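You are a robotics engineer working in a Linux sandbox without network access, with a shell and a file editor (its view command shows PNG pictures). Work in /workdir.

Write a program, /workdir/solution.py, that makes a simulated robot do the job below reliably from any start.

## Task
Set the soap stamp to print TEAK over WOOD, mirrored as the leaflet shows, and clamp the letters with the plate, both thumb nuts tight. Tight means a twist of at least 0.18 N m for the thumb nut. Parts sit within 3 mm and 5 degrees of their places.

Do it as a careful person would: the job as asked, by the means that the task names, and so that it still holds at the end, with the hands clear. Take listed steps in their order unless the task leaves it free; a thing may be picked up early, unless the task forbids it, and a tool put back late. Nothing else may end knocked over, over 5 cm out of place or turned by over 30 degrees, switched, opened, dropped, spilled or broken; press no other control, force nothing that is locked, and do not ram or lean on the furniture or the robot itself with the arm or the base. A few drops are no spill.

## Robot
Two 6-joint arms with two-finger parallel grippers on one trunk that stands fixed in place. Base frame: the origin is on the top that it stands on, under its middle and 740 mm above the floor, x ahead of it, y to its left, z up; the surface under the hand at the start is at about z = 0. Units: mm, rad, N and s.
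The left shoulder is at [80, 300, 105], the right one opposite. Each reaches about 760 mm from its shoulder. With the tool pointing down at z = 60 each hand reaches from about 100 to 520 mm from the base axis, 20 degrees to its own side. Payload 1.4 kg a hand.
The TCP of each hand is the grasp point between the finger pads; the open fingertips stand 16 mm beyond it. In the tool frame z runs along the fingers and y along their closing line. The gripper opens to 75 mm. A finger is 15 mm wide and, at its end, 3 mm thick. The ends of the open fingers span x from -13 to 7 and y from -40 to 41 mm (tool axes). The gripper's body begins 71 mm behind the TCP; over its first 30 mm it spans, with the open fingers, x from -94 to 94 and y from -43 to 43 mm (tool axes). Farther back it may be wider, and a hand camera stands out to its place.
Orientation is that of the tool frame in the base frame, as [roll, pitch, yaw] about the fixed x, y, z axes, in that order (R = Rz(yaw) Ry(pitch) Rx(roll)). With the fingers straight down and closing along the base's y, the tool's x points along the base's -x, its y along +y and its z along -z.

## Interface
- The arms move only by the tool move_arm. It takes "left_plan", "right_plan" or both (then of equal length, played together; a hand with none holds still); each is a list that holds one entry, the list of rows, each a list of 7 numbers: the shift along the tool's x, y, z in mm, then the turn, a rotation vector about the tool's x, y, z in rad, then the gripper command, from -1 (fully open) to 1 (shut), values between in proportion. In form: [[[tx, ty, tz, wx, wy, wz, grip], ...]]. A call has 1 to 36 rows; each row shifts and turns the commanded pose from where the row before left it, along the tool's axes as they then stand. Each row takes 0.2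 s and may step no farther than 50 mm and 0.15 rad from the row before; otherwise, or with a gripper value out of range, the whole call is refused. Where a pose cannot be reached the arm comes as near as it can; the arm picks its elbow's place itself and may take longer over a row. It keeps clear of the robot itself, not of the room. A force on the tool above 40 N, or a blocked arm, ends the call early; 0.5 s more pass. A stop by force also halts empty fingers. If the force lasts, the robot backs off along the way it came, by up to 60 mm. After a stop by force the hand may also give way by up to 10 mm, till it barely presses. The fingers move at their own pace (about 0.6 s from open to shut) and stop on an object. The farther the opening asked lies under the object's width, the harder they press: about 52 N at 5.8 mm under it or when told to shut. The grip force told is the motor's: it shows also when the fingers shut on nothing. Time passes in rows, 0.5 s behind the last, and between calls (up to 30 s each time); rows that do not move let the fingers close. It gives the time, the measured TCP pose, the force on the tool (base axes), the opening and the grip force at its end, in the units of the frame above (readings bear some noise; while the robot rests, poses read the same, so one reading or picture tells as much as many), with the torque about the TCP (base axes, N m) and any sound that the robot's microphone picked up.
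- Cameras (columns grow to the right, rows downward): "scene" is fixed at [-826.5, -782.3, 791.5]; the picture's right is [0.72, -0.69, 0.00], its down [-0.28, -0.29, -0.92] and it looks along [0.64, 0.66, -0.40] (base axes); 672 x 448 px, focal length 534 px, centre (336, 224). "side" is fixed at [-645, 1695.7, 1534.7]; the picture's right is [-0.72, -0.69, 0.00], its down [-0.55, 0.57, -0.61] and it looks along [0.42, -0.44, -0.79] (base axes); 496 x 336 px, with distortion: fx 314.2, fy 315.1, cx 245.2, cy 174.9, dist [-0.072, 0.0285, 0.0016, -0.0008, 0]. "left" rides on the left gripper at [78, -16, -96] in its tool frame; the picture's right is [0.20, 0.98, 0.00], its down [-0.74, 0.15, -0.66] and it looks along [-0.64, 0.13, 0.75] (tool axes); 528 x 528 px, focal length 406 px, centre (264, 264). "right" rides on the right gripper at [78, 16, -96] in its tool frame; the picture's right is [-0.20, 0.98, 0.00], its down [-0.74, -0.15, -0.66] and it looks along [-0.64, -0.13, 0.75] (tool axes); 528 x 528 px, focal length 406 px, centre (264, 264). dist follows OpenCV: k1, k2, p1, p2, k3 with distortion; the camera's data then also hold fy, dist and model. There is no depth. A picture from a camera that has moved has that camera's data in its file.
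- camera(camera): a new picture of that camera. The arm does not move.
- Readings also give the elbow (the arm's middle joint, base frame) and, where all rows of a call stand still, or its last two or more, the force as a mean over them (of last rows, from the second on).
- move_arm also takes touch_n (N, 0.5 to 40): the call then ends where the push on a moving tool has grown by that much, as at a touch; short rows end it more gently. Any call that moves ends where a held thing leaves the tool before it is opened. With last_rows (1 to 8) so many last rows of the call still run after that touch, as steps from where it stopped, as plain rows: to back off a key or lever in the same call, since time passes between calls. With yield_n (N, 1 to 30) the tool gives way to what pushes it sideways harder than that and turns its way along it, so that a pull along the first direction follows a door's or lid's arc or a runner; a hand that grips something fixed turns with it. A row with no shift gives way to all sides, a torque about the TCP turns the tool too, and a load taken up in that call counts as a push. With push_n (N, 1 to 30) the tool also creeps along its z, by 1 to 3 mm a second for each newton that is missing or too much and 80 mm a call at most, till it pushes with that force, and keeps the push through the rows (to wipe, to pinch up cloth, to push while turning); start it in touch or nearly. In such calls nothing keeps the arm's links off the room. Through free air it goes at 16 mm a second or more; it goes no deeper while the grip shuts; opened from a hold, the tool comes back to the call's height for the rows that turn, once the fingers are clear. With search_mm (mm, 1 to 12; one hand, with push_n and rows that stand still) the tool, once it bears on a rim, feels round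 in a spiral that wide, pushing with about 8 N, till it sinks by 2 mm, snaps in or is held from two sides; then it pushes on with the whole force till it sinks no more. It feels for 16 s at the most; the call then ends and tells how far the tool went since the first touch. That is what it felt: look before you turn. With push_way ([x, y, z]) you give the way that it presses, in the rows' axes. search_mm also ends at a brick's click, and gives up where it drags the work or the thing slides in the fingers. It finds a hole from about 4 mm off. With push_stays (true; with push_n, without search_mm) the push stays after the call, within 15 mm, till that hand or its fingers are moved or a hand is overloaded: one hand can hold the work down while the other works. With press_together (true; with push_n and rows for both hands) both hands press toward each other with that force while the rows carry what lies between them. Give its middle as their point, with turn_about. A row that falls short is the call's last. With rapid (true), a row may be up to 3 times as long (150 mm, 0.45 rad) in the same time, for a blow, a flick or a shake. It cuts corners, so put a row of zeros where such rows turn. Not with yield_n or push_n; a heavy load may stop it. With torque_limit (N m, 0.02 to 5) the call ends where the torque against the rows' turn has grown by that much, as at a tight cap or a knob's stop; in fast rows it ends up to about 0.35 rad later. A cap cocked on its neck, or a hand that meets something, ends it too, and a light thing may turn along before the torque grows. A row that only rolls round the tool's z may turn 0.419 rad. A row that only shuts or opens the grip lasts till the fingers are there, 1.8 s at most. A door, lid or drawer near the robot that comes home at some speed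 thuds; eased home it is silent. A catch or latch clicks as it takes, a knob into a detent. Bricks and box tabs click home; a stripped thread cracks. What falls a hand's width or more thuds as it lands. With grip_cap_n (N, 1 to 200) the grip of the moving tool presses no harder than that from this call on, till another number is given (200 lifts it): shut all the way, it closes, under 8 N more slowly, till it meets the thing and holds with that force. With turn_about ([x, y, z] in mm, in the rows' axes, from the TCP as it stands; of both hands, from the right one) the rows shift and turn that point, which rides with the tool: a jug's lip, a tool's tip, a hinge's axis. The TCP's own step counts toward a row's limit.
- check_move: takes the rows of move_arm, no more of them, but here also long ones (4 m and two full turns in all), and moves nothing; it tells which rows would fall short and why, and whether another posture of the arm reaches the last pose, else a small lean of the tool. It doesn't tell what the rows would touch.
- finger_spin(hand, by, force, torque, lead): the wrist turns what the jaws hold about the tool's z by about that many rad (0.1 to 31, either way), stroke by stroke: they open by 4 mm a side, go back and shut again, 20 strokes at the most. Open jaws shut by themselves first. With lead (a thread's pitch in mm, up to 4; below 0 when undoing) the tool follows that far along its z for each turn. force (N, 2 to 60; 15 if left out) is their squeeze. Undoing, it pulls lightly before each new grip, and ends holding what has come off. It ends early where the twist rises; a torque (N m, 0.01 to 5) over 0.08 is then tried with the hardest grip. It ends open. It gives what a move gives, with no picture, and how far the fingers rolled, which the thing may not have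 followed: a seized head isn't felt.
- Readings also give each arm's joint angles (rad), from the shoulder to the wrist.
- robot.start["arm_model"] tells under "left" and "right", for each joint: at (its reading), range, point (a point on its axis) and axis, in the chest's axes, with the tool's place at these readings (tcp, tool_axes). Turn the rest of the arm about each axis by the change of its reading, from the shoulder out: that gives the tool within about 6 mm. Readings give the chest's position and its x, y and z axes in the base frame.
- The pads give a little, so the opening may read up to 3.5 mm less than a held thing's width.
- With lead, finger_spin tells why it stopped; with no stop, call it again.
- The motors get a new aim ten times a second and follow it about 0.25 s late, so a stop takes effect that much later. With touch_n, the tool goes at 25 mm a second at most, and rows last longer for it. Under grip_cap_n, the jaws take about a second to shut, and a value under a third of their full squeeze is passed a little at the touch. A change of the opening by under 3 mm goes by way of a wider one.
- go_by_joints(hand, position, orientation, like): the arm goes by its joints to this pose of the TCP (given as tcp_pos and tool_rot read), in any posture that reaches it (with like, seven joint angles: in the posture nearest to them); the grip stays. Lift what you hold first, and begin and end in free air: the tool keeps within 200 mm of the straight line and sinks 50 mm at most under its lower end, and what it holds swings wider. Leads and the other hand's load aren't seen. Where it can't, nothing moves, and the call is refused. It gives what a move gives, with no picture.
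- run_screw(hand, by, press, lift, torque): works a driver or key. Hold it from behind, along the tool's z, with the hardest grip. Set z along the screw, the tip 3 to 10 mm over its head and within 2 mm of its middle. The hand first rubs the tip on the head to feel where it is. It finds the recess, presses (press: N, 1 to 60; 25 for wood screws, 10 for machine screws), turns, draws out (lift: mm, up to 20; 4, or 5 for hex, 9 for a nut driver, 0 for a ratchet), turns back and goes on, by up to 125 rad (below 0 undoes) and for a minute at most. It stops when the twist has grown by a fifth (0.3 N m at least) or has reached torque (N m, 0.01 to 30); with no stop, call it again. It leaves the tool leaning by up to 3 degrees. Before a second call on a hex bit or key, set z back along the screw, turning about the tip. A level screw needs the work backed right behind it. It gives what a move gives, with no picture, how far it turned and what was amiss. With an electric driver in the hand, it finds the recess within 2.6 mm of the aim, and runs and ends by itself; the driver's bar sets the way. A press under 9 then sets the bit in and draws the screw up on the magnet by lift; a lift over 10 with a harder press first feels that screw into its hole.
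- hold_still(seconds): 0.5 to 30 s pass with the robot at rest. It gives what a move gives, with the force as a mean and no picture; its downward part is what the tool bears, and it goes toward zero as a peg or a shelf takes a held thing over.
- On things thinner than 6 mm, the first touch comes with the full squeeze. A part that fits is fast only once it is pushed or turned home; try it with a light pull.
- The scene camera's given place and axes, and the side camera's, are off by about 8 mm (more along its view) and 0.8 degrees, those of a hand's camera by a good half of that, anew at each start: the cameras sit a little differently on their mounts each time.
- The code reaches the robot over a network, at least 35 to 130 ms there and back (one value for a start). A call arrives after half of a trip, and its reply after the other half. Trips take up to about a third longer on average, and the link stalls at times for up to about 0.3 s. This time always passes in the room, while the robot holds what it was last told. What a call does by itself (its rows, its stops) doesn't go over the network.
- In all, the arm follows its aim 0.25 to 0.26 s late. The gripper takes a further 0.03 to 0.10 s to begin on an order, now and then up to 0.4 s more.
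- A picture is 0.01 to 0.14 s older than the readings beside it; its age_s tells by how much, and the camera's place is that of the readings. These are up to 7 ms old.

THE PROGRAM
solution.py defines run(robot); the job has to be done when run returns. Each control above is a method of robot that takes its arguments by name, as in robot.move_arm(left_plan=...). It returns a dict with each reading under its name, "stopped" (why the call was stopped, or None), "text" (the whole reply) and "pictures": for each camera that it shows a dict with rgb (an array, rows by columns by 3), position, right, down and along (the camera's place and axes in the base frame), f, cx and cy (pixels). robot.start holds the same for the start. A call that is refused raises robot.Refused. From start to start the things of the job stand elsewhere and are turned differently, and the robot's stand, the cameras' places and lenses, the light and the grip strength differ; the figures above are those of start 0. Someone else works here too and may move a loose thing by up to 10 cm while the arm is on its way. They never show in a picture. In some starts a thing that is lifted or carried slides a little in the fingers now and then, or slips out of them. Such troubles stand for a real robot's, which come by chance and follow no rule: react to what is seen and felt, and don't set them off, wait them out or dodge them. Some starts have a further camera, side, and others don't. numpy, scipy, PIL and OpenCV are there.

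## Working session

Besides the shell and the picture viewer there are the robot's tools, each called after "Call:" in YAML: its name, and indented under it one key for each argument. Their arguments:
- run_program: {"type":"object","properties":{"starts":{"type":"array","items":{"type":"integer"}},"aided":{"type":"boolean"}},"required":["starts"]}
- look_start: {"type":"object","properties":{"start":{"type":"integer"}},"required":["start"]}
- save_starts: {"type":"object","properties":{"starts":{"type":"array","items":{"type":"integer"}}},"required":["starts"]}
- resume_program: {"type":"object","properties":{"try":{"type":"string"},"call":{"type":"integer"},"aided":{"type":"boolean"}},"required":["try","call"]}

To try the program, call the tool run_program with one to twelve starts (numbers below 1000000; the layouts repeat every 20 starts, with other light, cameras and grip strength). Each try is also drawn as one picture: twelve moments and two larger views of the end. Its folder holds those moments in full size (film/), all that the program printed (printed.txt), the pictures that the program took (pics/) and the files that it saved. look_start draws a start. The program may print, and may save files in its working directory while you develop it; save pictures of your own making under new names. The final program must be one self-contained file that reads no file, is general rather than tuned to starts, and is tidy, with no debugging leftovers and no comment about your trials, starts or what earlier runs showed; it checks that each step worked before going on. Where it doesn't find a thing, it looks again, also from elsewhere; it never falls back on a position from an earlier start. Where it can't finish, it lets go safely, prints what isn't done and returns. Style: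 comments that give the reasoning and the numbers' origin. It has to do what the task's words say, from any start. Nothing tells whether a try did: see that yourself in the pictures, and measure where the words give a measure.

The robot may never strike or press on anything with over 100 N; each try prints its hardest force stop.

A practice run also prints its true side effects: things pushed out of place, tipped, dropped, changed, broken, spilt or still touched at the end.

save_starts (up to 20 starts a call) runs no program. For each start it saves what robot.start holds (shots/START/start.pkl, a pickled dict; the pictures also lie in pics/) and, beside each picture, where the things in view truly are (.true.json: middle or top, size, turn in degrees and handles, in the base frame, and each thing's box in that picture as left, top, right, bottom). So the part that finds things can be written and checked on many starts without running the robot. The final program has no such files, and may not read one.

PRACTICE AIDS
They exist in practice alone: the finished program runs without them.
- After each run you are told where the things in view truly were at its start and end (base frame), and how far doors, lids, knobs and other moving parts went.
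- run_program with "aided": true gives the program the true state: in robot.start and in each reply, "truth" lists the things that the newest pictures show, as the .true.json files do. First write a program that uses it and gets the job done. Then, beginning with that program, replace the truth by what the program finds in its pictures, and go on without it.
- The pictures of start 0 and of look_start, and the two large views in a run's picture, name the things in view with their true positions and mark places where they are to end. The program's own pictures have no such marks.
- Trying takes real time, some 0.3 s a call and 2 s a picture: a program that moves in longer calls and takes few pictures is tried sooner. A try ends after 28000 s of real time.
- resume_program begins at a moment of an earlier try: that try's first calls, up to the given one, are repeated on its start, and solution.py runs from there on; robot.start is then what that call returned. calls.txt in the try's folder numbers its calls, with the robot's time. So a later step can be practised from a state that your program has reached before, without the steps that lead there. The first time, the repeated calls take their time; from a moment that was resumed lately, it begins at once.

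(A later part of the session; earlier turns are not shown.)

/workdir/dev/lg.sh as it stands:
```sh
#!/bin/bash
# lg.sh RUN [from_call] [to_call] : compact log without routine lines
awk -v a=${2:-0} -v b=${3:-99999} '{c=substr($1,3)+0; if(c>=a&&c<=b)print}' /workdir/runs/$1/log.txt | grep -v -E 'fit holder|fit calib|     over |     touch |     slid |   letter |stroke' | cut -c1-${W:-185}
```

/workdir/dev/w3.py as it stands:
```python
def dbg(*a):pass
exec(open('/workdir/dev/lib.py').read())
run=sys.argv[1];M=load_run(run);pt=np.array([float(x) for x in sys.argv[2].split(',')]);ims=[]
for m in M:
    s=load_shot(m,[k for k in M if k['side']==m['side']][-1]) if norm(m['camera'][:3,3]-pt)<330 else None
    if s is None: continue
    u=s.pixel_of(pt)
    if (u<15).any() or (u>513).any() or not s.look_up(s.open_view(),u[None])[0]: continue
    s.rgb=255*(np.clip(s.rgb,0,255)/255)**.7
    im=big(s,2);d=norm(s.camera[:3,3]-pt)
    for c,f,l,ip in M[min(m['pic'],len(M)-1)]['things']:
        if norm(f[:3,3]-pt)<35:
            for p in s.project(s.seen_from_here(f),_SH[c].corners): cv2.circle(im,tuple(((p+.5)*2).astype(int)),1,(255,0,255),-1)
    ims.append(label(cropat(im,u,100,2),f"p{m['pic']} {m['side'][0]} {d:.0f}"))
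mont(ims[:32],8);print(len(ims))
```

```bash
cd /workdir && dev/lg.sh 019_start45 120 | head -70; echo; dev/lg.sh 019_start47 150 | grep -v -E 'fit hold|grip w' | head -90
```

```text
[c120 p43 t235] PLAN brass A 4.43 w2.0 [292.  90.  25.] yaw -120 tilt 0 | true  a  d=[-0.9 -0.6 -0.9] yaw -118.0 tilt 0
[c120 p43 t235]      left direct 28.0 [0. 0. 0.] grip [-3.   0.  35.7] z [ 0.14  0.   -0.99] joints [ 45.  13. 107.  58.  83. -76.] cpu 26
[c123 p44 t248]   take A 4.84 w5.0 [-0.38 -0.46  0.39] [ 0.87 -1.08  2.73] | true  a  d=[-1.1  0.3 -0.5] yaw -118.0 tilt 0
[c125 p45 t250]   take A 5.26 w5.4 [ 0.75 -0.76 -1.38] [0.63 0.31 2.22] | true  a  d=[-2.1 -0.9 -2.3] yaw -118.0 tilt 0
[c127 p45 t254]   grip w 13.2 miss [1.25 0.52 1.03] [ 0.06  0.39 -0.04] f [-0.9 -0.4  1.5]
[c129 p46 t255]   fit hold 0.85 62 [-0.35 -0.37 -0.03] [-1.66  0.02 -0.64]
[c131 p47 t258]   fit hold 0.94 30 [0.   0.29 0.1 ] [ 0.11 -0.26  0.04]
[c135 p47 t270]     down [ 1.59  1.87 -8.95] f [-0.87 -0.19  8.3 ]
[c140 p48 t275] PLAN brass K 3.52 w4.0 [442.  40.  23.] yaw -62 tilt 0 | true  k  d=[-0.6  1.1 -3.2] yaw -60.0 tilt 0
[c140 p48 t275]      left direct 28.0 [0. 0. 0.] grip [-3.   0.  35.7] z [ 0.14  0.   -0.99] joints [ 35.  50.  51.  72.  87. -27.] cpu 27
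[c142 p49 t278]   take K 4.09 w4.7 [-0.98  2.05  1.05] [ 0.81 -0.16  2.89] | true  k  d=[ 0.5  2.9 -2.2] yaw -60.0 tilt 0
[c144 p50 t281]   take K 4.78 w5.8 [-0.09  0.12  1.46] [0.38 0.38 2.46] | true  k  d=[-0.6  1.1 -1.7] yaw -60.0 tilt 0
[c146 p50 t284]   grip w 13.2 miss [-0.09 -0.49  0.89] [ 0.02 -0.09 -0.01] f [ 1.3 -1.1  0.6]
[c148 p51 t285]   fit hold 0.83 50 [-1.22  0.47  0.29] [-1.24  0.34 -0.32]
[c150 p52 t288]   fit hold 1.00 30 [ 0.38  0.25 -0.22] [ 0.07 -0.6   0.34]
[c154 p52 t300]     down [ 0.04  1.15 -9.06] f [-0.47 -0.78  5.51]
[c159 p53 t306] PLAN brass W 1.29 w3.5 [307. 284.  23.] yaw 44 tilt 0 | true  w  d=[-2.1  1.8 -2.6] yaw 45.0 tilt 0
[c159 p53 t306]      left direct 28.0 [0. 0. 0.] grip [-1.5  0.  36. ] z [ 0.  0. -1.] joints [ -2.   6. 117.  57.  91.  41.] cpu 28
[c161 p54 t311]   take W 2.43 w4.2 [-0.48  0.79  1.68] [-0.45 -0.36  0.82] | true  w  d=[-3.1  2.  -0.9] yaw 45.0 tilt 0
[c163 p55 t314]   take W 2.91 w5.0 [-0.2   0.91  0.04] [-1.09  0.92 -0.65] | true  w  d=[-2.9  2.7 -2.5] yaw 45.0 tilt 0
[c165 p55 t317]   grip w 13.0 miss [ 0.06 -1.05  0.41] [0.2  0.35 0.13] f [0.6 0.3 0.1]
[c167 p56 t318]   fit hold 0.85 46 [-0.32  1.07  0.56] [-0.87 -0.11 -0.21]
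[c168 p56 t323] move_arm stop: stopped in row 18 (left hand): the held thing left the tool; the commanded pose is now the measured one | stopped in row 18 (left hand): the held thing le
[c168 p56 t323] SETBACK stopped in row 18 (left hand): the held thing left the tool; the commanded pose is now the measured one
[c343 p128 t759] END real 800 cpu 65

[c152 p51 t302] PLAN brass O 1.20 w4.0 [282. 127.  25.] yaw 16 tilt 1 | true  o  d=[-0.8 -0.5 -0.8] yaw -163.0 tilt 0
[c152 p51 t302]      left direct 28.0 [0. 0. 0.] grip [-4.5  0.  36. ] z [ 0.  0. -1.] joints [ 31.  11. 111.  58.  92.  47.] cpu 29
[c154 p52 t305]   take O 1.81 w4.3 [ 0.57  0.35 -0.46] [-0.7  -0.66  1.05] | true  o  d=[-0.6  0.1 -1.3] yaw -163.0 tilt 0
[c156 p53 t308]   take O 2.12 w5.5 [ 1.08  0.86 -1.76] [-0.97  1.42  0.33] | true  o  d=[ 0.3  1.  -2.6] yaw -163.0 tilt 0
[c166 p55 t330]     down [ 0.07  1.55 -8.02] f [-0.89 -1.91  8.28]
[c171 p56 t336] PLAN brass O 0.76 w3.5 [ 260. -269.   26.] yaw 107 tilt 1 | true  o  d=[-1.9 -2.  -0. ] yaw -71.0 tilt 0
[c171 p56 t336]      right direct 28.0 [0. 0. 0.] grip [ 3.  -0.  35.7] z [-0.14  0.   -0.99] joints [  4. -13. 133.  55.  96.  77.] cpu 30
[c174 p57 t344]   take O 0.94 w5.2 [ 0.18 -1.18 -0.  ] [ 1.35  1.4  -0.54] | true  o  d=[-0.6 -0.9 -0. ] yaw -71.0 tilt 0
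[c176 p58 t346]   take O 0.87 w5.0 [-2.34 -0.59 -3.07] [ 1.33  0.72 -0.34] | true  o  d=[-0.3 -3.7 -3.1] yaw -71.0 tilt 0
[c178 p59 t348]   take O 0.80 w5.2 [-2.62 -0.64 -2.23] [ 1.63  0.93 -1.44] | true  o  d=[-0.1 -3.9 -2.3] yaw -71.0 tilt 0
[c189 p61 t373]     down [ 2.52 -0.25 -6.77] f [ 0.31 -0.93  3.99]
[c194 p62 t378] PLAN brass D 1.22 w4.4 [ 349. -357.   26.] yaw 5 tilt 0 | true  d  d=[-0.9 -1.6  0.3] yaw 5.0 tilt 0
[c194 p62 t378]      right relay 28.0 [0. 0. 0.] grip [-1.5  0.  36. ] z [ 0.  0. -1.] joints [ -9.  17. 103.  58.  88. -13.] cpu 32
[c196 p63 t383]   take D 2.05 w5.1 [ 0.37 -0.47 -0.2 ] [-0.29 -0.9  -1.51] | true  d  d=[-0.7 -2.   0.1] yaw 5.0 tilt 0
[c198 p64 t385]   take D 2.40 w5.7 [ 2.5  -0.85 -3.35] [ 0.11 -0.45 -1.31] | true  d  d=[ 1.6 -2.3 -3. ] yaw 5.0 tilt 0
[c203 p65 t394] move_arm stop: stopped in row 16 (right hand): the held thing left the tool; the commanded pose is now the measured one | stopped in row 16 (right hand): the held thing 
[c203 p65 t394] SETBACK stopped in row 16 (right hand): the held thing left the tool; the commanded pose is now the measured one
[c206 p66 t398] PLAN brass D 0.49 w3.4 [ 317. -187.   25.] yaw -23 tilt 1 | true  d  d=[-0.8  0.1 -0.6] yaw -23.0 tilt 0
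[c206 p66 t398]      left direct 28.0 [0. 0. 0.] grip [-11.3   0.   34.4] z [ 0.41  0.   -0.91] joints [ 64.  58.  36.  65. 108.  38.] cpu 34
[c209 p67 t408]   take D 0.59 w4.1 [ 0.04 -1.06  1.28] [0.35 1.11 0.76] | true  d  d=[-0.9 -1.1  0.7] yaw -23.0 tilt 0
[c209 p67 t408] SETBACK there is no free way
[c209 p67 t408] PLAN brass D 0.59 w4.1 [ 317. -188.   27.] yaw -22 tilt 0 | true  d  d=[-0.9 -1.1  0.7] yaw -23.0 tilt 0
[c209 p67 t408]      right relay 28.0 [0. 0. 0.] grip [-1.5  0.  36. ] z [ 0.  0. -1.] joints [ 18.  11. 110.  55.  87.  41.] cpu 35
[c212 p68 t418]   take D 1.47 w5.0 [-0.28  0.9  -0.03] [-0.09 -0.61 -1.54] | true  d  d=[-1.  -0.1  0.6] yaw -23.0 tilt 0
[c214 p69 t420]   take D 2.04 w5.5 [ 0.93  0.89 -2.43] [-0.62 -0.34 -2.77] | true  d  d=[ 0.3 -0.4 -1.8] yaw -23.0 tilt 0
[c221 p71 t432]   down at [260. 121.  41.] dz 5.37 f [0.9 0.9 8.9]
[c224 p71 t435] PLAN brass D 2.04 w2.0 [260. 121.  25.] yaw -45 tilt 0 | true  d  d=[-1.1 -0.3 -0.9] yaw -45.0 tilt 0
[c224 p71 t435]      left direct 28.0 [0. 0. 0.] grip [-4.5  0.  36. ] z [ 0.  0. -1.] joints [ 41.  11. 111.  57.  91.  -4.] cpu 36
[c227 p72 t445]   take D 2.35 w4.6 [ 0.11 -0.22 -0.03] [ 0.   -0.42 -0.41] | true  d  d=[-1.3 -0.4 -0.9] yaw -45.0 tilt 0
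[c229 p73 t447]   take D 2.64 w5.3 [ 0.   1.  -1.4] [-0.61 -0.35 -0.57] | true  d  d=[-0.4  0.6 -2.3] yaw -45.0 tilt 0
[c234 p74 t454] move_arm stop: stopped in row 10 (left hand): the held thing left the tool; the commanded pose is now the measured one | stopped in row 10 (left hand): the held thing le
[c234 p74 t454] SETBACK stopped in row 10 (left hand): the held thing left the tool; the commanded pose is now the measured one
[c248 p79 t489] PLAN brass W 0.28 w3.7 [290. 133.  16.] yaw 130 tilt 97 | true  d  d=[-3.4 -0.8 -1.7] yaw -49.0 tilt 97
[c248 p79 t489]      left relay 28.0 [0. 0. 0.] grip [ 0.  16.3 27.4] z [-0.   -0.94 -0.34] joints [ 14.  27. 104.  67.  70.  50.] cpu 41
[c250 p80 t495]   take W 0.28 w4.5 [ 0.91 -1.68 -0.11] [-0.81 -0.57  1.76] | true  d  d=[-4.1 -0.4 -3.2] yaw -49.0 tilt 97
[c252 p81 t497]   take W 0.28 w4.7 [ 1.21 -1.26  0.36] [-3.63 -1.1   4.18] | true  d  d=[-3.7  0.  -2. ] yaw -49.0 tilt 97
[c259 p83 t508]   down at [254. 135.  30.] dz 3.15 f [0.8 1.  4.7]
[c409 p141 t884] END real 941 cpu 68
```

```bash
cd /workdir && python3 dev/w3.py 019_start45 376,192,21; cp pics/m.png pics/m1.png; python3 dev/w3.py 019_start47 243,128,17; python3 - <<'E'
import cv2,numpy as np
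a=cv2.imread('/workdir/pics/m1.png');b=cv2.imread('/workdir/pics/m.png');cv2.imwrite('/workdir/pics/m.png',np.vstack([a,b]))
E
```

```text
5
34
```

View /workdir/pics/m.png

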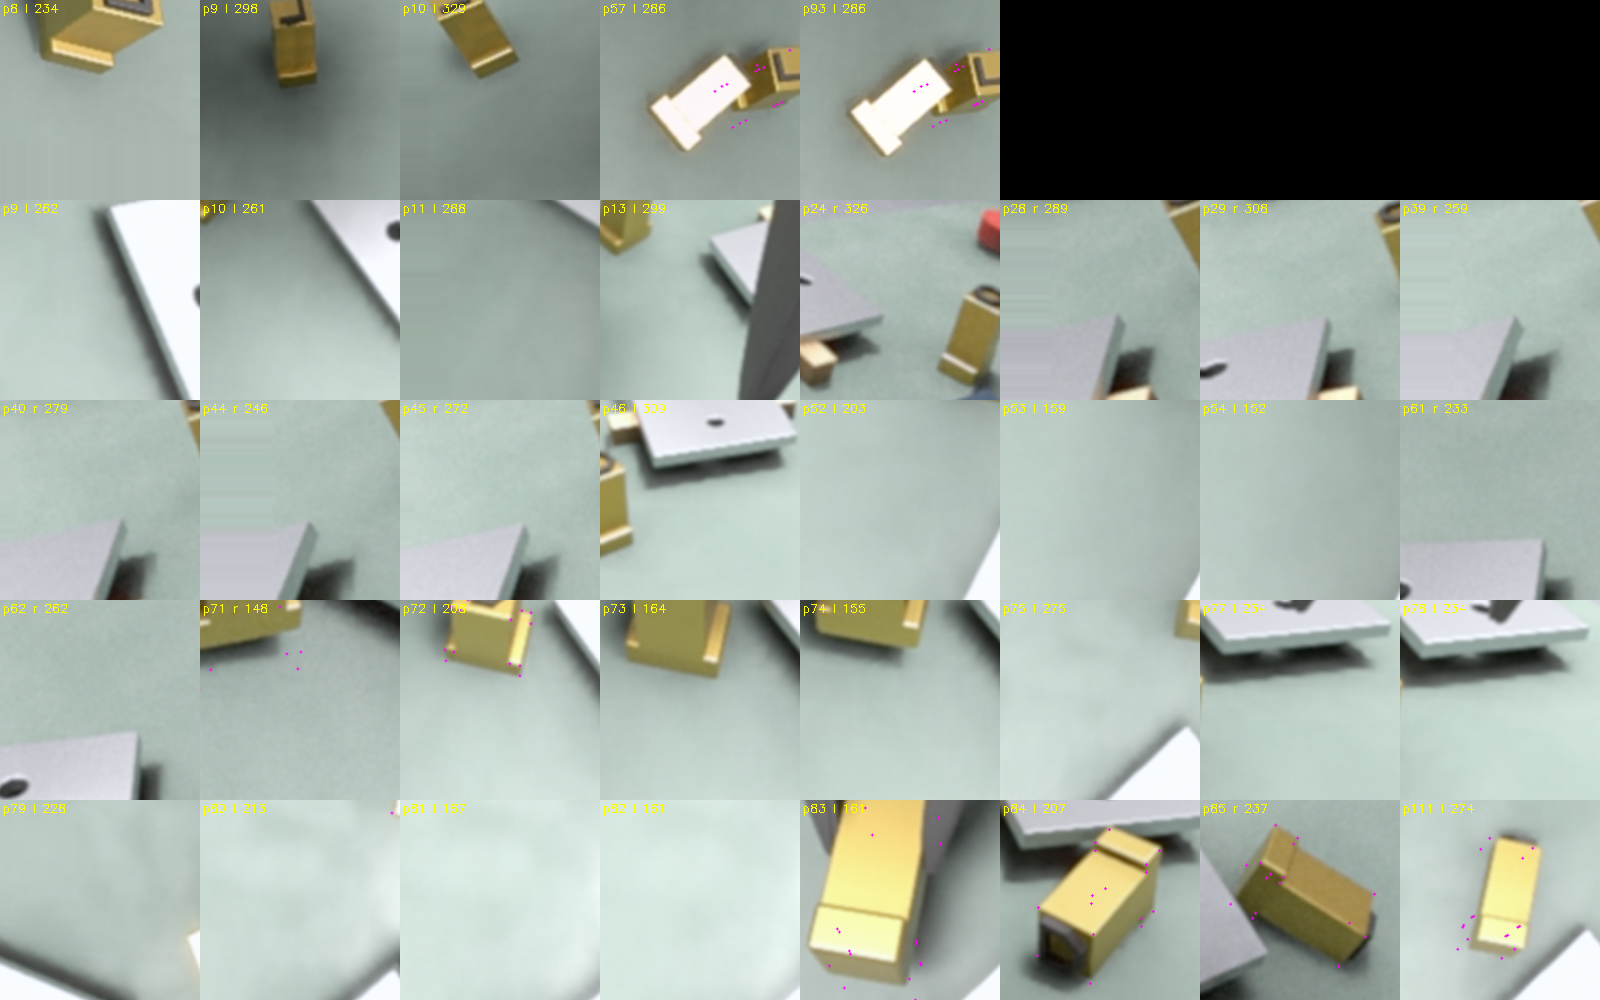

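```bash
cd /workdir && grep -c 'left the tool;' runs/019_start*/log.txt; grep -h SETBACK runs/019_start*/log.txt | cut -d']' -f2 | cut -c1-60 | sed 's/row [0-9]* ([a-z]* hand)//' | sort | uniq -c | sort -rn; dev/lg.sh 019_start51 150 | grep -v -E 'fit hold|grip w' | tail -42
```

```text
runs/019_start40/log.txt:0
runs/019_start41/log.txt:0
runs/019_start42/log.txt:0
runs/019_start43/log.txt:2
runs/019_start44/log.txt:0
runs/019_start45/log.txt:2
runs/019_start46/log.txt:2
runs/019_start47/log.txt:4
runs/019_start48/log.txt:0
runs/019_start49/log.txt:0
runs/019_start50/log.txt:0
runs/019_start51/log.txt:2
     24  SETBACK it is not where it was
      9  SETBACK it lies otherwise than it seemed to
      5  SETBACK the thing is not seen in the fingers
      4  SETBACK it does not lie flat on the letters' feet
      3  SETBACK there is no free way
      3  SETBACK stopped in : the held thing left 
      2  SETBACK stopped in : the held thing left t
      1  SETBACK the fingers did not close on it
      1  SETBACK the arm does not get there
      1  SETBACK that pose is out of reach
      1  SETBACK stopped in : the held thing left
[c286 p86 t593]     down [0.59 2.63 2.28] f [ 3.51 -2.38  9.01]
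[c289 p86 t606]   LAG right [1.42 0.98 9.37] [ 0.98  0.09 -0.02] [ 0.8  1.6 11.9]
[c289 p86 t606]     down [-2.18  0.98  2.62] f [-1.67  0.76 11.89]
[c295 p87 t617]   LAG right [-0.37 -0.86  7.41] [ 0.25 -0.01 -0.05] [-0.5  2.8 11.1]
[c297 p87 t626]   LAG right [1.   0.21 8.88] [ 0.88 -0.37 -0.01] [ 0.1  0.7 11.3]
[c297 p87 t626]     down [-1.59  0.54  1.19] f [-0.7   0.11 11.3 ]
[c300 p87 t639]   LAG right [0.8  2.11 8.98] [ 1.06 -0.85 -0.19] [ 0.2  1.5 10.1]
[c300 p87 t639]     down [-3.72  0.45  1.3 ] f [-1.5   0.22 10.1 ]
[c308 p88 t658]     down [ 2.71 -0.06 -5.63] f [ 2.67 -2.13 -0.54]
[c313 p89 t664] PLAN brass O 0.73 w4.2 [626. 333.  15.] yaw 122 tilt 2 | true  o  d=[-0.2  3.5 -2.3] yaw -61.0 tilt 0
[c313 p89 t664]      left relay 28.0 [0. 0. 0.] grip [ 9.6  0.  34. ] z [-0.69  0.   -0.72] joints [-17.  59.  54.  53.  52. 111.] cpu 44
[c316 p90 t675]   take O 1.32 w5.0 [-1.51  1.42  1.46] [ 0.29  1.94 -4.  ] | true  o  d=[-0.8  1.9 -0.9] yaw -61.0 tilt 0
[c318 p91 t677]   take O 1.38 w5.7 [-4.04  3.72 -1.46] [ 3.32  5.06 -5.25] | true  o  d=[-1.1 -0.2 -4. ] yaw -61.0 tilt 0
[c321 p91 t683] SETBACK the fingers did not close on it
[c321 p91 t683] PLAN brass O 1.38 w5.7 [625. 329.  13.] yaw 117 tilt 5 | true  o  d=[-1.1 -0.2 -4. ] yaw -61.0 tilt 0
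[c321 p91 t683]      left relay 28.0 [0. 0. 0.] grip [ 6.6  0.  34. ] z [-0.69  0.   -0.72] joints [-18.  70.  36.  67.  45. 104.] cpu 45
[c323 p92 t684]   take O 1.77 w5.8 [ 2.05 -3.11  2.06] [-4.7  -3.95  1.46] | true  o  d=[ 0.1  1.6 -2.2] yaw -61.0 tilt 0
[c328 p94 t692] SETBACK it is not where it was
[c328 p94 t692] PLAN brass O 2.21 w4.3 [626. 332.  16.] yaw 119 tilt 1 | true  o  d=[ 0.3  2.8 -0.7] yaw -61.0 tilt 0
[c328 p94 t692]      left relay 28.0 [0. 0. 0.] grip [ 8.7 -0.  23.9] z [-0.69  0.   -0.72] joints [-10.  65.  32.  64.  50. -65.] cpu 45
[c332 p96 t701] SETBACK it is not where it was
[c332 p96 t701] PLAN brass O 2.45 w3.7 [629. 330.  14.] yaw 120 tilt 1 | true  o  d=[ 2.6  0.5 -2.7] yaw -61.0 tilt 0
[c332 p96 t701]      left relay 28.0 [0. 0. 0.] grip [ 8.7 -0.  31.9] z [-0.69  0.   -0.72] joints [-10.  65.  30.  64.  50. -63.] cpu 46
[c336 p98 t711] SETBACK it is not where it was
[c336 p98 t711] PLAN brass O 2.38 w2.6 [627. 331.  15.] yaw 117 tilt 1 | true  o  d=[ 1.1  1.5 -2.1] yaw -61.0 tilt 0
[c336 p98 t711]      left relay 28.0 [0. 0. 0.] grip [ 6.6  0.  34. ] z [-0.69  0.   -0.72] joints [-17.  66.  41.  62.  48. 103.] cpu 47
[c339 p99 t721]   take O 2.75 w5.5 [1.71 0.47 1.81] [ 1.   -0.56  1.36] | true  o  d=[ 0.3  2.8 -0.4] yaw -61.0 tilt 0
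[c341 p100 t723]   take O 2.27 w5.6 [-1.68  3.71 -1.05] [4.12 3.24 1.3 ] | true  o  d=[-0.8 -0.3 -3.3] yaw -61.0 tilt 0
[c346 p102 t730] SETBACK it is not where it was
[c346 p102 t730] PLAN brass O 2.21 w3.9 [626. 334.  15.] yaw 120 tilt 0 | true  o  d=[ 0.1  4.9 -1.8] yaw -61.0 tilt 0
[c346 p102 t730]      left relay 28.0 [0. 0. 0.] grip [ 6.6  0.  34. ] z [-0.69  0.   -0.72] joints [-17.  63.  47.  58.  50. 107.] cpu 48
[c348 p103 t734]   take O 2.76 w5.2 [-0.03  0.29  1.69] [ 0.29  0.5  -0.62] | true  o  d=[-0.2  4.8 -0.2] yaw -61.0 tilt 0
[c353 p105 t742] SETBACK it is not where it was
[c353 p105 t742] PLAN brass O 2.96 w5.4 [626. 331.  15.] yaw 119 tilt 0 | true  o  d=[ 0.4  2.2 -2.2] yaw -61.0 tilt 0
[c353 p105 t742]      left relay 28.0 [0. 0. 0.] grip [ 6.6  0.  34. ] z [-0.69  0.   -0.72] joints [-17.  63.  48.  57.  49. 107.] cpu 49
[c355 p106 t746]   take O 3.30 w5.2 [ 2.46 -0.58  1.6 ] [ 0.43  0.16 -0.56] | true  o  d=[-0.2  4.8 -0.6] yaw -61.0 tilt 0
[c360 p108 t757] SETBACK it is not where it was
[c360 p108 t757] PLAN brass O 3.14 w3.7 [627. 333.  16.] yaw 119 tilt 1 | true  o  d=[ 1.   3.6 -1.1] yaw -61.0 tilt 0
[c360 p108 t757]      left relay 28.0 [0. 0. 0.] grip [ 6.6  0.  34. ] z [-0.69  0.   -0.72] joints [-17.  64.  46.  59.  49. 106.] cpu 50
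[c362 p109 t765]   take O 3.27 w5.2 [1.44 0.59 0.47] [ 0.75 -0.38 -0.13] | true  o  d=[-0.   4.6 -0.6] yaw -61.0 tilt 0
[c367 p111 t773] SETBACK it is not where it was
[c368 p111 t778] END real 940 cpu 51
```

```bash
cd /workdir && dev/lg.sh 019_start49 0 | grep -v -E 'fit hold|grip w' | awk '/STATE survey/{f=1} !f || /SETBACK|PLAN|END/' | cut -c1-150
```

```text
[c48 p24 t86] calib rms 1.12 [331.36 -34.04] -91.06 [-1.1  1.  -0.3  5.4 -1.1 -0.2  3.1 -2.  -7.4 -0.1 -0.9 -0.1] [ 1.6  0.4  0.4  0.6  1.5  2.2 -3.1 
[c48 p24 t86]   steel None 0.00 w0.0 [216. -32.  22.] yaw -91 tilt 0 | true  pl d=[ 0.  -0.  -0.5] yaw -90.0 tilt 0
[c48 p24 t86]   brass N 2.79 w4.7 [ 381. -312.   25.] yaw 89 tilt 0 | true  n  d=[-0.3 -1.6 -0.8] yaw -90.0 tilt 0
[c48 p24 t86]   brass O 1.69 w3.9 [ 223. -252.   24.] yaw 70 tilt 0 | true  o  d=[-1.1 -2.  -1.7] yaw -110.0 tilt 0
[c48 p24 t86]   red None 0.00 w3.1 [ 233. -333.   17.] yaw 123 tilt 0 | true nut d=[-1.5 -1.9 -0.3] yaw 63.0 tilt 0
[c48 p24 t86]   brass D 1.52 w4.3 [403. -50.  24.] yaw 56 tilt 0 | true  d  d=[ 0.8  0.8 -2.5] yaw 57.0 tilt 0
[c48 p24 t86]   brass T 0.00 w1.7 [ 84. -54.  15.] yaw 118 tilt 1 | true  e  d=[-0.7 -1.8 -2.4] yaw 120.0 tilt 0
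[c48 p24 t86]   brass A 2.82 w3.7 [ 158. -124.   24.] yaw 14 tilt 0 | true  a  d=[ 1.9 -2.5 -2.4] yaw 17.0 tilt 0
[c48 p24 t86]   brass T 1.58 w3.7 [ 152. -250.   24.] yaw 59 tilt 1 | true  t  d=[ 1.7 -2.9 -1.5] yaw 60.0 tilt 0
[c48 p24 t86]   brass L 2.09 w3.3 [390. 185.  25.] yaw -91 tilt 0 | true  l  d=[-0.6  0.5 -1. ] yaw -90.0 tilt 0
[c48 p24 t86]   brass I 1.88 w4.0 [326. 242.  26.] yaw 88 tilt 0 | true  i  d=[-0.5  0.6 -0.3] yaw 90.0 tilt 0
[c48 p24 t86]   brass W 2.15 w3.9 [286. 200.  26.] yaw -180 tilt 1 | true  w  d=[-0.6  0.5 -0.3] yaw -178.0 tilt 0
[c48 p24 t86]   brass O 0.01 w2.2 [522. 214.  14.] yaw 154 tilt 0 | true  o  d=[ 0.9  0.7 -2.8] yaw 154.0 tilt 0
[c48 p24 t86]   red None 0.00 w2.5 [395. 106.  17.] yaw 6 tilt 0 | true nut d=[ 1.3 -0.6  0.2] yaw -115.0 tilt 0
[c48 p24 t86]   brass K 2.95 w4.0 [163. 147.  23.] yaw 101 tilt 0 | true  k  d=[ 1.3  0.3 -2.5] yaw 103.0 tilt 0
[c48 p24 t86] PLAN brass T 1.58 w3.7 [ 152. -250.   24.] yaw 59 tilt 1 | true  t  d=[ 1.7 -2.9 -1.5] yaw 60.0 tilt 0
[c62 p28 t121] PLAN brass T 3.45 w2.0 [ 410. -119.   25.] yaw 151 tilt 0 | true  t  d=[ 2.9  0.  -0.9] yaw 153.0 tilt 0
[c86 p35 t172] PLAN brass E 0.70 w4.1 [ 84. -53.  15.] yaw 119 tilt 0 | true  e  d=[-1.1 -0.7 -2.4] yaw 120.0 tilt 0
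[c93 p38 t183] SETBACK it is not where it was
[c93 p38 t183] PLAN brass E 1.87 w4.1 [ 85. -52.  14.] yaw 119 tilt 1 | true  e  d=[-0.1  0.4 -2.6] yaw 120.0 tilt 0
[c108 p42 t213] PLAN brass E 3.26 w2.0 [261.  89.  25.] yaw -105 tilt 0 | true  e  d=[ 1.8  0.9 -0.9] yaw -104.0 tilt 0
[c128 p47 t253] PLAN brass A 4.70 w5.0 [ 156. -124.   24.] yaw 16 tilt 0 | true  a  d=[-0.  -1.8 -2.2] yaw 17.0 tilt 0
[c143 p51 t284] PLAN brass A 4.61 w2.0 [261.  90.  25.] yaw -120 tilt 0 | true  a  d=[ 0.5  0.8 -0.9] yaw -118.0 tilt 0
[c163 p56 t321] PLAN brass K 2.93 w4.0 [163. 147.  23.] yaw 101 tilt 0 | true  k  d=[ 1.3  0.3 -2.5] yaw 103.0 tilt 0
[c178 p60 t348] PLAN brass K 4.01 w2.0 [321. 121.  25.] yaw -60 tilt 0 | true  k  d=[ 1.4  1.9 -0.9] yaw -59.0 tilt 0
[c197 p65 t380] PLAN brass W 2.05 w5.4 [285. 197.  27.] yaw -180 tilt 2 | true  w  d=[-1.3 -2.7  1.5] yaw -178.0 tilt 0
[c219 p70 t426] PLAN brass O 1.48 w5.2 [ 224. -252.   27.] yaw 67 tilt 1 | true  o  d=[-0.3 -1.9  0.9] yaw -110.0 tilt 0
[c242 p75 t476] PLAN brass O 0.49 w3.9 [523. 214.  14.] yaw 153 tilt 0 | true  o  d=[ 1.7  0.2 -2.8] yaw 154.0 tilt 0
[c247 p77 t488] SETBACK it lies otherwise than it seemed to
[c294 p95 t593] PLAN brass O 0.87 w4.8 [522. 215.  13.] yaw 153 tilt 0 | true  o  d=[ 1.4  1.3 -4.1] yaw 154.0 tilt 0
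[c298 p97 t600] SETBACK it lies otherwise than it seemed to
[c301 p98 t607] PLAN brass None 0.00 w3.3 [535. 211.  12.] yaw 74 tilt 96 | true  o  d=[14.3 -1.9 -5.3] yaw 154.0 tilt 0
[c303 p99 t614] SETBACK it lies otherwise than it seemed to
[c393 p132 t849] PLAN brass O 0.62 w4.3 [523. 214.  14.] yaw 153 tilt 0 | true  o  d=[ 1.6  0.4 -3.5] yaw 154.0 tilt 0
[c397 p134 t855] SETBACK it lies otherwise than it seemed to
[c476 p166 t1058] PLAN brass O 0.54 w4.4 [522. 214.  14.] yaw 153 tilt 0 | true  o  d=[ 1.4  0.7 -2.8] yaw 154.0 tilt 0
[c480 p168 t1064] SETBACK it lies otherwise than it seemed to
[c483 p169 t1071] PLAN brass None 0.00 w3.5 [536. 212.  11.] yaw 76 tilt 97 | true  o  d=[15.  -1.4 -6.2] yaw 154.0 tilt 0
[c485 p170 t1077] SETBACK it lies otherwise than it seemed to
[c565 p201 t1281] PLAN brass O 0.59 w4.3 [522. 215.  14.] yaw 153 tilt 0 | true  o  d=[ 1.4  1.3 -3. ] yaw 154.0 tilt 0
[c569 p203 t1287] SETBACK it lies otherwise than it seemed to
[c572 p204 t1293] PLAN brass O 0.42 w4.2 [523. 217.  16.] yaw 154 tilt 0 | true  o  d=[ 2.   3.9 -1.3] yaw 154.0 tilt 0
[c576 p206 t1300] SETBACK it lies otherwise than it seemed to
[c577 p206 t1305] END real 1266 cpu 89
```

```bash
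cd /workdir && python3 dev/q5.py 019_start49 523,214,16 75,76,77,96,97,98,99,134; cp pics/m.png pics/m1.png;  python3 dev/q5.py 019_start51 626,332,16 91,93,95,97,100,101,104,107;python3 - <<'E'
import cv2,numpy as np
a=cv2.imread('/workdir/pics/m1.png');b=cv2.imread('/workdir/pics/m.png');cv2.imwrite('/workdir/pics/m.png',np.vstack([a,b]))
E
```

```text
75 after: [('O', array([523., 214.,  -2.]), 0)]
76 after: [('O', array([520., 215.,  -0.]), 1)]
    [529. 213.   8.] tilt 96 yaw 71 share 0.50 merit 0.50 view 1.00 d 204 steep -0.91 [('T', 0, np.float64(0.0)), ('T', 1, np.float64(0.0)), ('T', 2, np.float64(0.0)), ('T', 3, np.float64(0.0))] votes -0.00
77 after: [(None, array([518., 217.,  14.]), 96)]
    [533. 212.  12.] tilt 96 yaw 74 share 0.60 merit 0.60 view 1.00 d 168 steep -0.96 [('T', 0, np.float64(0.0)), ('T', 1, np.float64(0.0)), ('T', 2, np.float64(0.0)), ('T', 3, np.float64(0.0))] votes -0.00
96 after: [('O', array([521., 215.,  -0.]), 1)]
    [529. 213.   8.] tilt 97 yaw 71 share 0.57 merit 0.57 view 1.00 d 204 steep -0.92 [('T', 0, np.float64(0.0)), ('T', 1, np.float64(0.0)), ('T', 2, np.float64(0.0)), ('T', 3, np.float64(0.0))] votes -0.00
97 after: [(None, array([520., 216.,  13.]), 96)]
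    [535. 211.  12.] tilt 96 yaw 74 share 0.56 merit 0.56 view 1.00 d 171 steep -0.96 [('T', 0, np.float64(0.0)), ('T', 1, np.float64(0.0)), ('T', 2, np.float64(0.0)), ('T', 3, np.float64(0.0))] votes -0.00
98 after: [(None, array([520., 216.,  13.]), 96)]
99 after: [('O', array([522., 215.,  -0.]), 1)]
    [522. 215.  16.] tilt 1 yaw 151 share 0.86 merit 0.93 view 1.00 d 159 steep 0.77 [('O', 0, np.float64(0.79)), ('O', 2, np.float64(0.79)), ('O', 1, np.float64(0.78)), ('O', 3, np.float64(0.78))] votes 1.65
134 after: [(None, array([518., 216.,  13.]), 96)]
    [534. 212.  11.] tilt 96 yaw 74 share 0.57 merit 0.57 view 1.00 d 168 steep -0.96 [('T', 0, np.float64(0.0)), ('T', 1, np.float64(0.0)), ('T', 2, np.float64(0.0)), ('T', 3, np.float64(0.0))] votes -0.00
91 after: [('O', array([625., 328.,  -3.]), 5)]
93 after: [('O', array([626., 331.,  -1.]), 1)]
95 after: [('O', array([627., 332.,   0.]), 1)]
    [638. 318.  17.] tilt 94 yaw -148 share 0.47 merit 0.47 view 1.00 d 155 steep 0.95 [('L', 3, np.float64(0.48)), ('T', 2, np.float64(0.48)), ('E', 3, np.float64(0.44)), ('L', 0, np.float64(0.42))] votes 0.09
97 after: [('O', array([629., 330.,  -2.]), 1)]
    [639. 318.  14.] tilt 94 yaw -147 share 0.37 merit 0.37 view 1.00 d 156 steep 0.93 [('L', 3, np.float64(0.52)), ('T', 2, np.float64(0.45)), ('L', 0, np.float64(0.43)), ('E', 3, np.float64(0.41))] votes 0.01
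100 after: [('O', array([625., 327.,  -2.]), 5)]
101 after: [('O', array([625., 327.,  -2.]), 5)]
104 after: [('O', array([626., 334.,   1.]), 0)]
107 after: [('O', array([626., 334.,   0.]), 0)]
```

View /workdir/pics/m.png

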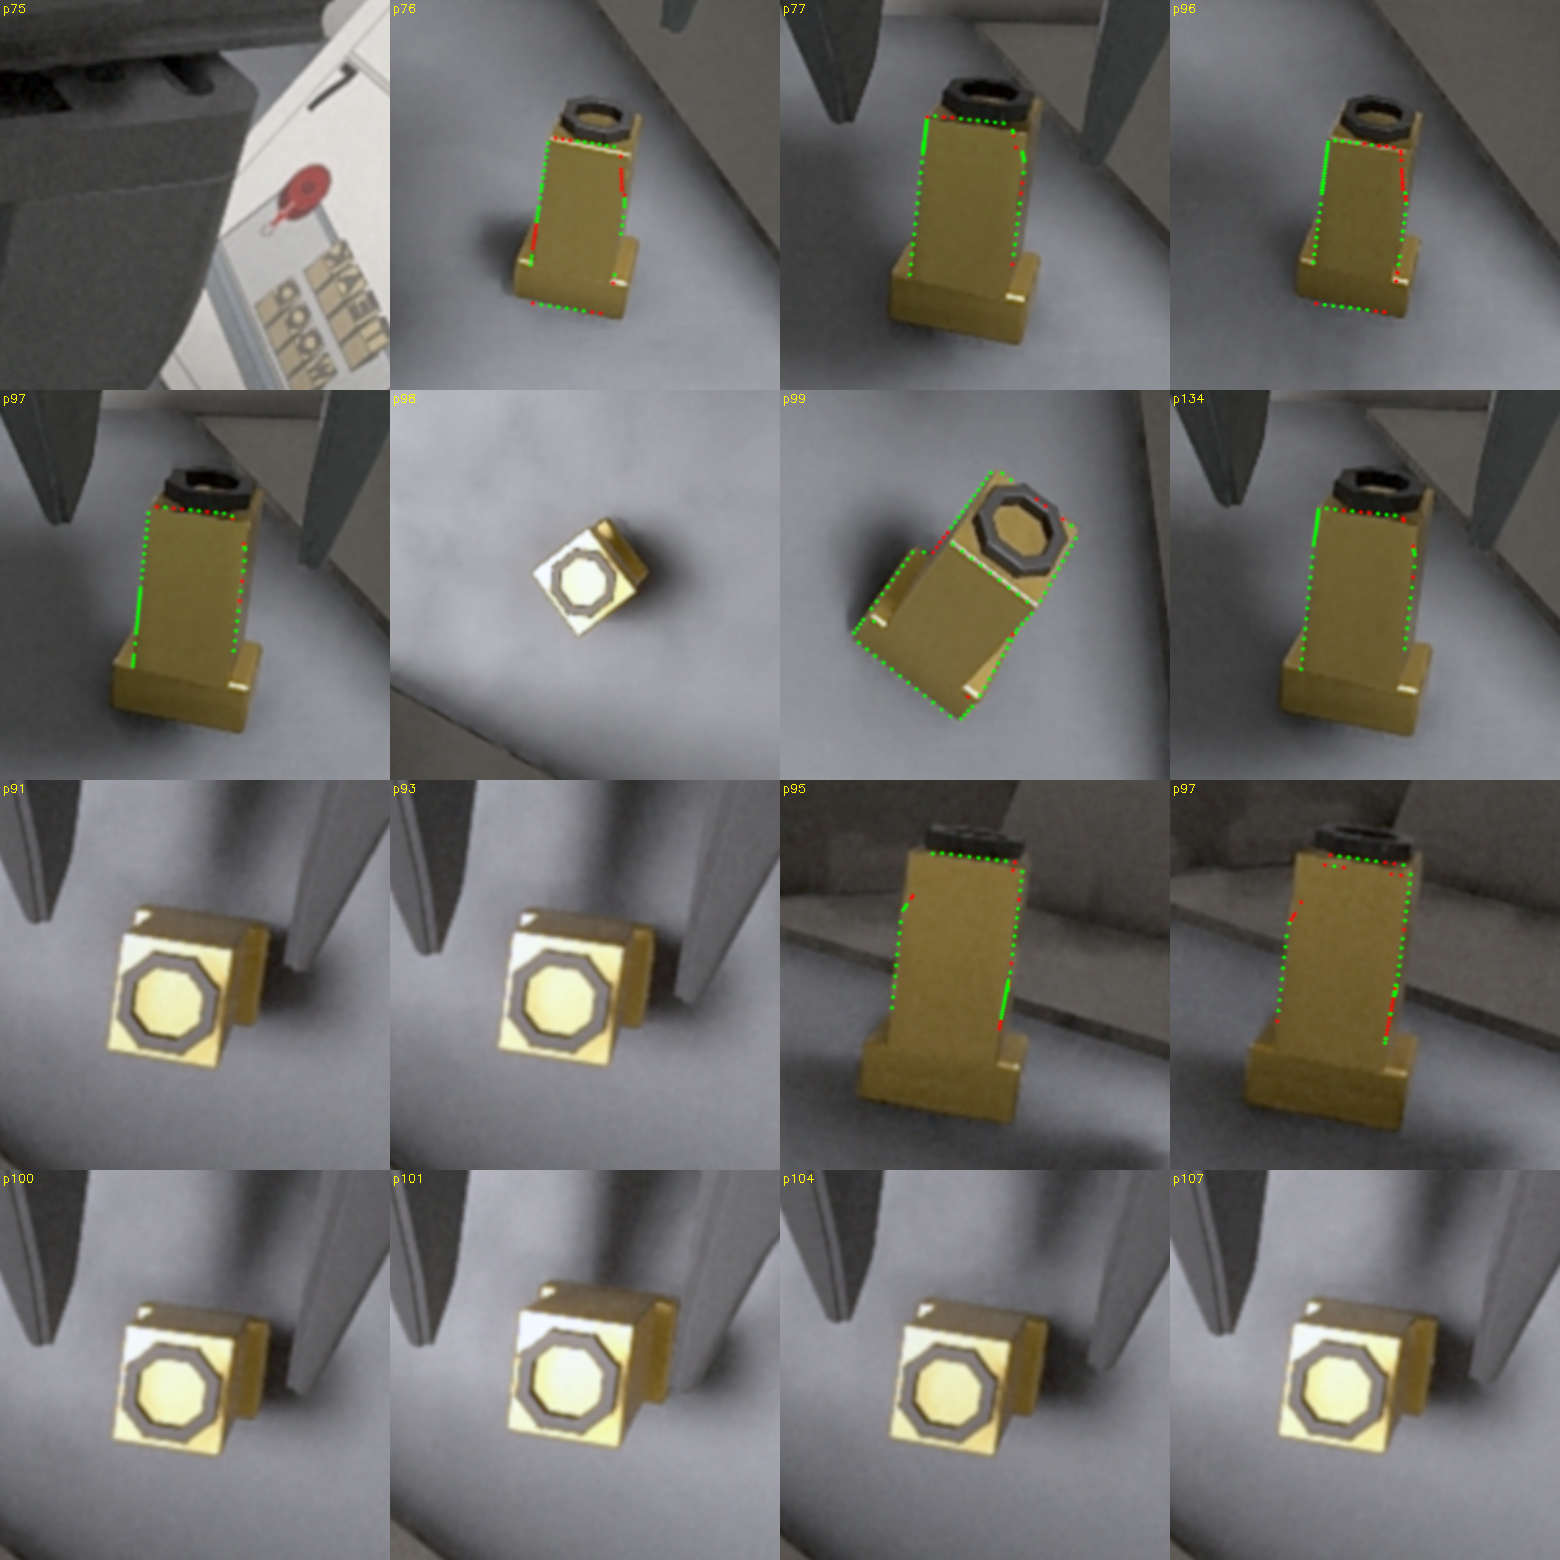

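```bash
cd /workdir && ls runs/019_start49/pics | head -12; ls runs/019_start49 | grep -v '^o' ; ls runs; du -sh runs; df -h . | tail -1; dev/lg.sh 019_start51 40 310 | grep -v -E 'fit hold|grip w|take|LAG' | cut -c1-130 | tail -62
```

```text
000_left.json
000_left.png
000_right.json
000_right.png
000_scene.json
000_scene.png
000_side.json
000_side.png
001_right.json
001_right.png
003_right.json
003_right.png
calls.txt
film
film.png
log.txt
meta.pkl
pics
printed.txt
solution.py
state_survey.pkl
002_start1
003_start0
004_start0
005_start0
006_start0
006_start10
006_start3
006_start8
007_start1
007_start4
008_start1
008_start4
009_start1
009_start4
009_start5
009_start6
009_start7
010_start4
010_start5
010_start6
010_start7
011_start5
012_start5
013_start5
014_start5
015_start5
016_start5
017_start20
017_start22
017_start23
017_start24
017_start28
017_start29
017_start30
017_start31
018_start5
019_start40
019_start41
019_start42
019_start43
019_start44
019_start45
019_start46
019_start47
019_start48
019_start49
019_start50
019_start51
2.7G	runs
/dev/vda        252G  4.4G   77G   6% /
[c48 p24 t92]   brass D 1.50 w3.8 [ 302. -142.   27.] yaw -97 tilt 1 | true  d  d=[-3.   0.   0.9] yaw -99.0 tilt 0
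[c48 p24 t92]   brass T 2.24 w3.2 [ 393. -143.   25.] yaw 159 tilt 1 | true  t  d=[ 0.3 -0.2 -0.8] yaw 157.0 tilt 0
[c48 p24 t92]   brass E 1.79 w3.7 [307. -48.  25.] yaw 64 tilt 1 | true  e  d=[ 0.  -0.2 -0.9] yaw 63.0 tilt 0
[c48 p24 t92]   brass O 0.05 w3.1 [ 432. -148.   25.] yaw 134 tilt 1 | true  o  d=[-2.5 -0.  -1. ] yaw 135.0 tilt 0
[c48 p24 t92]   brass I 1.03 w5.1 [379. 350.  24.] yaw 91 tilt 0 | true  i  d=[-1.   2.  -2.4] yaw 90.0 tilt 0
[c48 p24 t92]   brass L 1.56 w4.9 [442. 296.  27.] yaw -89 tilt 1 | true  l  d=[-3.1  2.   1.2] yaw -90.0 tilt 0
[c48 p24 t92]   brass D 0.01 w2.7 [624. 332.  15.] yaw 118 tilt 1 | true  o  d=[-2.4  2.7 -1.7] yaw -61.0 tilt 0
[c48 p24 t92]   red None 0.00 w1.9 [447. 366.  16.] yaw 25 tilt 0 | true nut d=[-2.6  1.2 -1. ] yaw -161.0 tilt 0
[c48 p24 t92]   brass W 1.57 w3.8 [313. 316.  26.] yaw -138 tilt 1 | true  w  d=[-1.6 -0.9 -0.2] yaw -139.0 tilt 0
[c48 p24 t92]   red None 0.00 w3.1 [313. 201.  17.] yaw 9 tilt 1 | true nut d=[-0.4  0.   0.1] yaw 160.0 tilt 0
[c48 p24 t92]   brass K 0.66 w3.5 [504.   3.  24.] yaw -95 tilt 1 | true  k  d=[ 1.2 -1.4 -2.3] yaw -94.0 tilt 0
[c48 p24 t92] STATE survey at call 48
[c48 p24 t92] PLAN brass T 2.24 w3.2 [ 393. -143.   25.] yaw 159 tilt 1 | true  t  d=[ 0.3 -0.2 -0.8] yaw 157.0 tilt 0
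[c48 p24 t92]      right relay 28.0 [0. 0. 0.] grip [ 0.   1.5 36. ] z [ 0.  0. -1.] joints [ 30.  31.  83.  66.  92. -39.] cpu 19
[c59 p28 t126]   down at [259. -32.  40.] dz 5.08 f [ 1.   2.  12.8]
[c62 p28 t130] PLAN brass T 2.74 w2.0 [260. -30.  25.] yaw 179 tilt 0 | true  t  d=[-0.7 -2.4 -0.9] yaw -179.0 tilt 0
[c62 p28 t130]      left direct 28.0 [0. 0. 0.] grip [-0.  -3.  35.7] z [ 0.    0.14 -0.99] joints [ 61.  28.  86.  56.  88. -28.]
[c77 p32 t167]     down [ 0.86  2.63 -7.11] f [1.37 2.25 8.6 ]
[c82 p33 t172] PLAN brass E 2.25 w5.5 [307. -48.  26.] yaw 63 tilt 1 | true  e  d=[-0.6 -0.7 -0.2] yaw 63.0 tilt 0
[c82 p33 t172]      left direct 28.0 [0. 0. 0.] grip [-4.5  0.  36. ] z [ 0.  0. -1.] joints [ 51.  33.  79.  66.  91. 114.] cpu 2
[c91 p36 t185] move_arm stop: stopped in row 9 (left hand): the held thing left the tool; the commanded pose is now the measured o
[c91 p36 t185] SETBACK stopped in row 9 (left hand): the held thing left the tool; the commanded pose is now the measured one
[c106 p42 t220] PLAN brass E 0.03 w4.6 [293. -67.  15.] yaw 14 tilt 90 | true  e  d=[-0.3  1.6 -1.8] yaw -116.0 tilt 90
[c106 p42 t220]      right relay 28.0 [0. 0. 0.] grip [-13.    0.   33.2] z [ 0.77 -0.   -0.64] joints [ 39.  -7. 141.   8.  76. -
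[c110 p44 t227] SETBACK it lies otherwise than it seemed to
[c110 p44 t227] PLAN brass E 0.20 w5.4 [291. -70.  17.] yaw 90 tilt 89 | true  e  d=[-2.  -1.6  0.1] yaw -116.0 tilt 90
[c110 p44 t227]      right relay 28.0 [0. 0. 0.] grip [13.   0.  33.2] z [-0.77  0.   -0.64] joints [ 39.  -8. 140.  11.  77. -19.
[c121 p48 t247]   down at [322. -35.  41.] dz 6.28 f [ 0.5 -3.7  6. ]
[c124 p48 t251] PLAN brass E 0.51 w2.0 [320. -26.  25.] yaw -75 tilt 0 | true  e  d=[-1.9 -0.9 -0.9] yaw -76.0 tilt 0
[c124 p48 t251]      left direct 28.0 [0. 0. 0.] grip [-3.   0.  35.7] z [ 0.14  0.   -0.99] joints [ 54.  36.  74.  60.  89. -21.
[c139 p52 t284]     down [-0.08  1.28 -6.93] f [-1.28  1.84 11.71]
[c144 p53 t289] PLAN brass A 3.52 w3.8 [ 367. -296.   23.] yaw 136 tilt 0 | true  a  d=[-1.5 -1.3 -2.7] yaw 135.0 tilt 0
[c144 p53 t289]      right relay 28.0 [0. 0. 0.] grip [ 1.5 -0.  36. ] z [ 0.  0. -1.] joints [ -4.  19. 102.  60.  91.  39.] cpu 
[c156 p57 t314]   down at [319. -31.  40.] dz 4.73 f [1.6 3.  9.3]
[c159 p57 t318] PLAN brass A 5.85 w2.0 [320. -30.  25.] yaw -91 tilt 0 | true  a  d=[-0.8 -2.  -0.9] yaw -91.0 tilt 0
[c159 p57 t318]      left direct 28.0 [0. 0. 0.] grip [-3.   0.  35.7] z [ 0.14  0.   -0.99] joints [ 55.  36.  73.  61.  87. -35.
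[c174 p61 t352]     down [-0.28  0.98 -8.36] f [-0.71  0.95 10.1 ]
[c179 p62 t357] PLAN brass K 0.91 w3.4 [506.   7.  24.] yaw -94 tilt 1 | true  k  d=[ 3.8  2.1 -1.6] yaw -94.0 tilt 0
[c179 p62 t357]      left direct 28.0 [0. 0. 0.] grip [-4.6  0.  36. ] z [ 0.28 -0.   -0.96] joints [ 26.  54.  47.  71.  77. 113.
[c186 p65 t371] SETBACK it is not where it was
[c186 p65 t371] PLAN brass K 4.43 w5.5 [503.   6.  26.] yaw -93 tilt 0 | true  k  d=[0.8 1.4 0.4] yaw -94.0 tilt 0
[c186 p65 t371]      left relay 28.0 [0. 0. 0.] grip [-0.  -5.8 34.4] z [ 0.    0.41 -0.91] joints [ 37.  52.  48.  58. 105.  32.]
[c197 p69 t389]   down at [464. 151.  38.] dz 2.24 f [-0.1  0.2  7.6]
[c200 p69 t393] PLAN brass K 4.39 w2.0 [471. 153.  25.] yaw -104 tilt 0 | true  k  d=[-0.2  1.3 -0.9] yaw -106.0 tilt 0
[c200 p69 t393]      left direct 28.0 [0. 0. 0.] grip [-3.   0.  35.7] z [ 0.14  0.   -0.99] joints [ 24.  39.  69.  68.  84. -80.
[c214 p73 t419]     down [-0.01  0.7  -8.92] f [1.06 1.32 7.49]
[c219 p74 t424] PLAN brass W 1.57 w3.8 [313. 316.  26.] yaw -138 tilt 1 | true  w  d=[-1.6 -0.9 -0.2] yaw -139.0 tilt 0
[c219 p74 t424]      left direct 28.0 [0. 0. 0.] grip [-0.  -1.5 36. ] z [ 0.  0. -1.] joints [  6.   5. 118.  54.  93. -42.] cpu 
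[c233 p78 t452]     down [ 2.39  2.44 -4.04] f [-3.06 -0.54 16.11]
[c236 p78 t465]     down [ 2.13  0.66 -3.62] f [-1.96 -0.05 15.71]
[c244 p79 t485]     down [ 0.95 -1.1  -8.93] f [-1.52 -1.77  2.41]
[c249 p80 t490] PLAN brass O 0.70 w4.9 [ 437. -148.   26.] yaw 135 tilt 0 | true  o  d=[2.9 0.4 0.1] yaw 135.0 tilt 0
[c249 p80 t490]      right direct 28.0 [0. 0. 0.] grip [ 4.5 -0.  35.2] z [-0.28  0.   -0.96] joints [ 23.  30.  83.  61. 106.  66
[c264 p84 t526]     down [-2.13  1.07  1.17] f [ 0.15  0.56 13.2 ]
[c267 p84 t539]     down [-3.39  0.02  1.77] f [-1.65  0.48 11.39]
[c275 p85 t559]     down [-1.93  1.1   2.48] f [ 2.02 -2.06  9.41]
[c278 p85 t572]     down [-3.91 -0.12  2.76] f [ 1.12 -2.34  7.7 ]
[c286 p86 t593]     down [0.59 2.63 2.28] f [ 3.51 -2.38  9.01]
[c289 p86 t606]     down [-2.18  0.98  2.62] f [-1.67  0.76 11.89]
[c297 p87 t626]     down [-1.59  0.54  1.19] f [-0.7   0.11 11.3 ]
[c300 p87 t639]     down [-3.72  0.45  1.3 ] f [-1.5   0.22 10.1 ]
[c308 p88 t658]     down [ 2.71 -0.06 -5.63] f [ 2.67 -2.13 -0.54]
```

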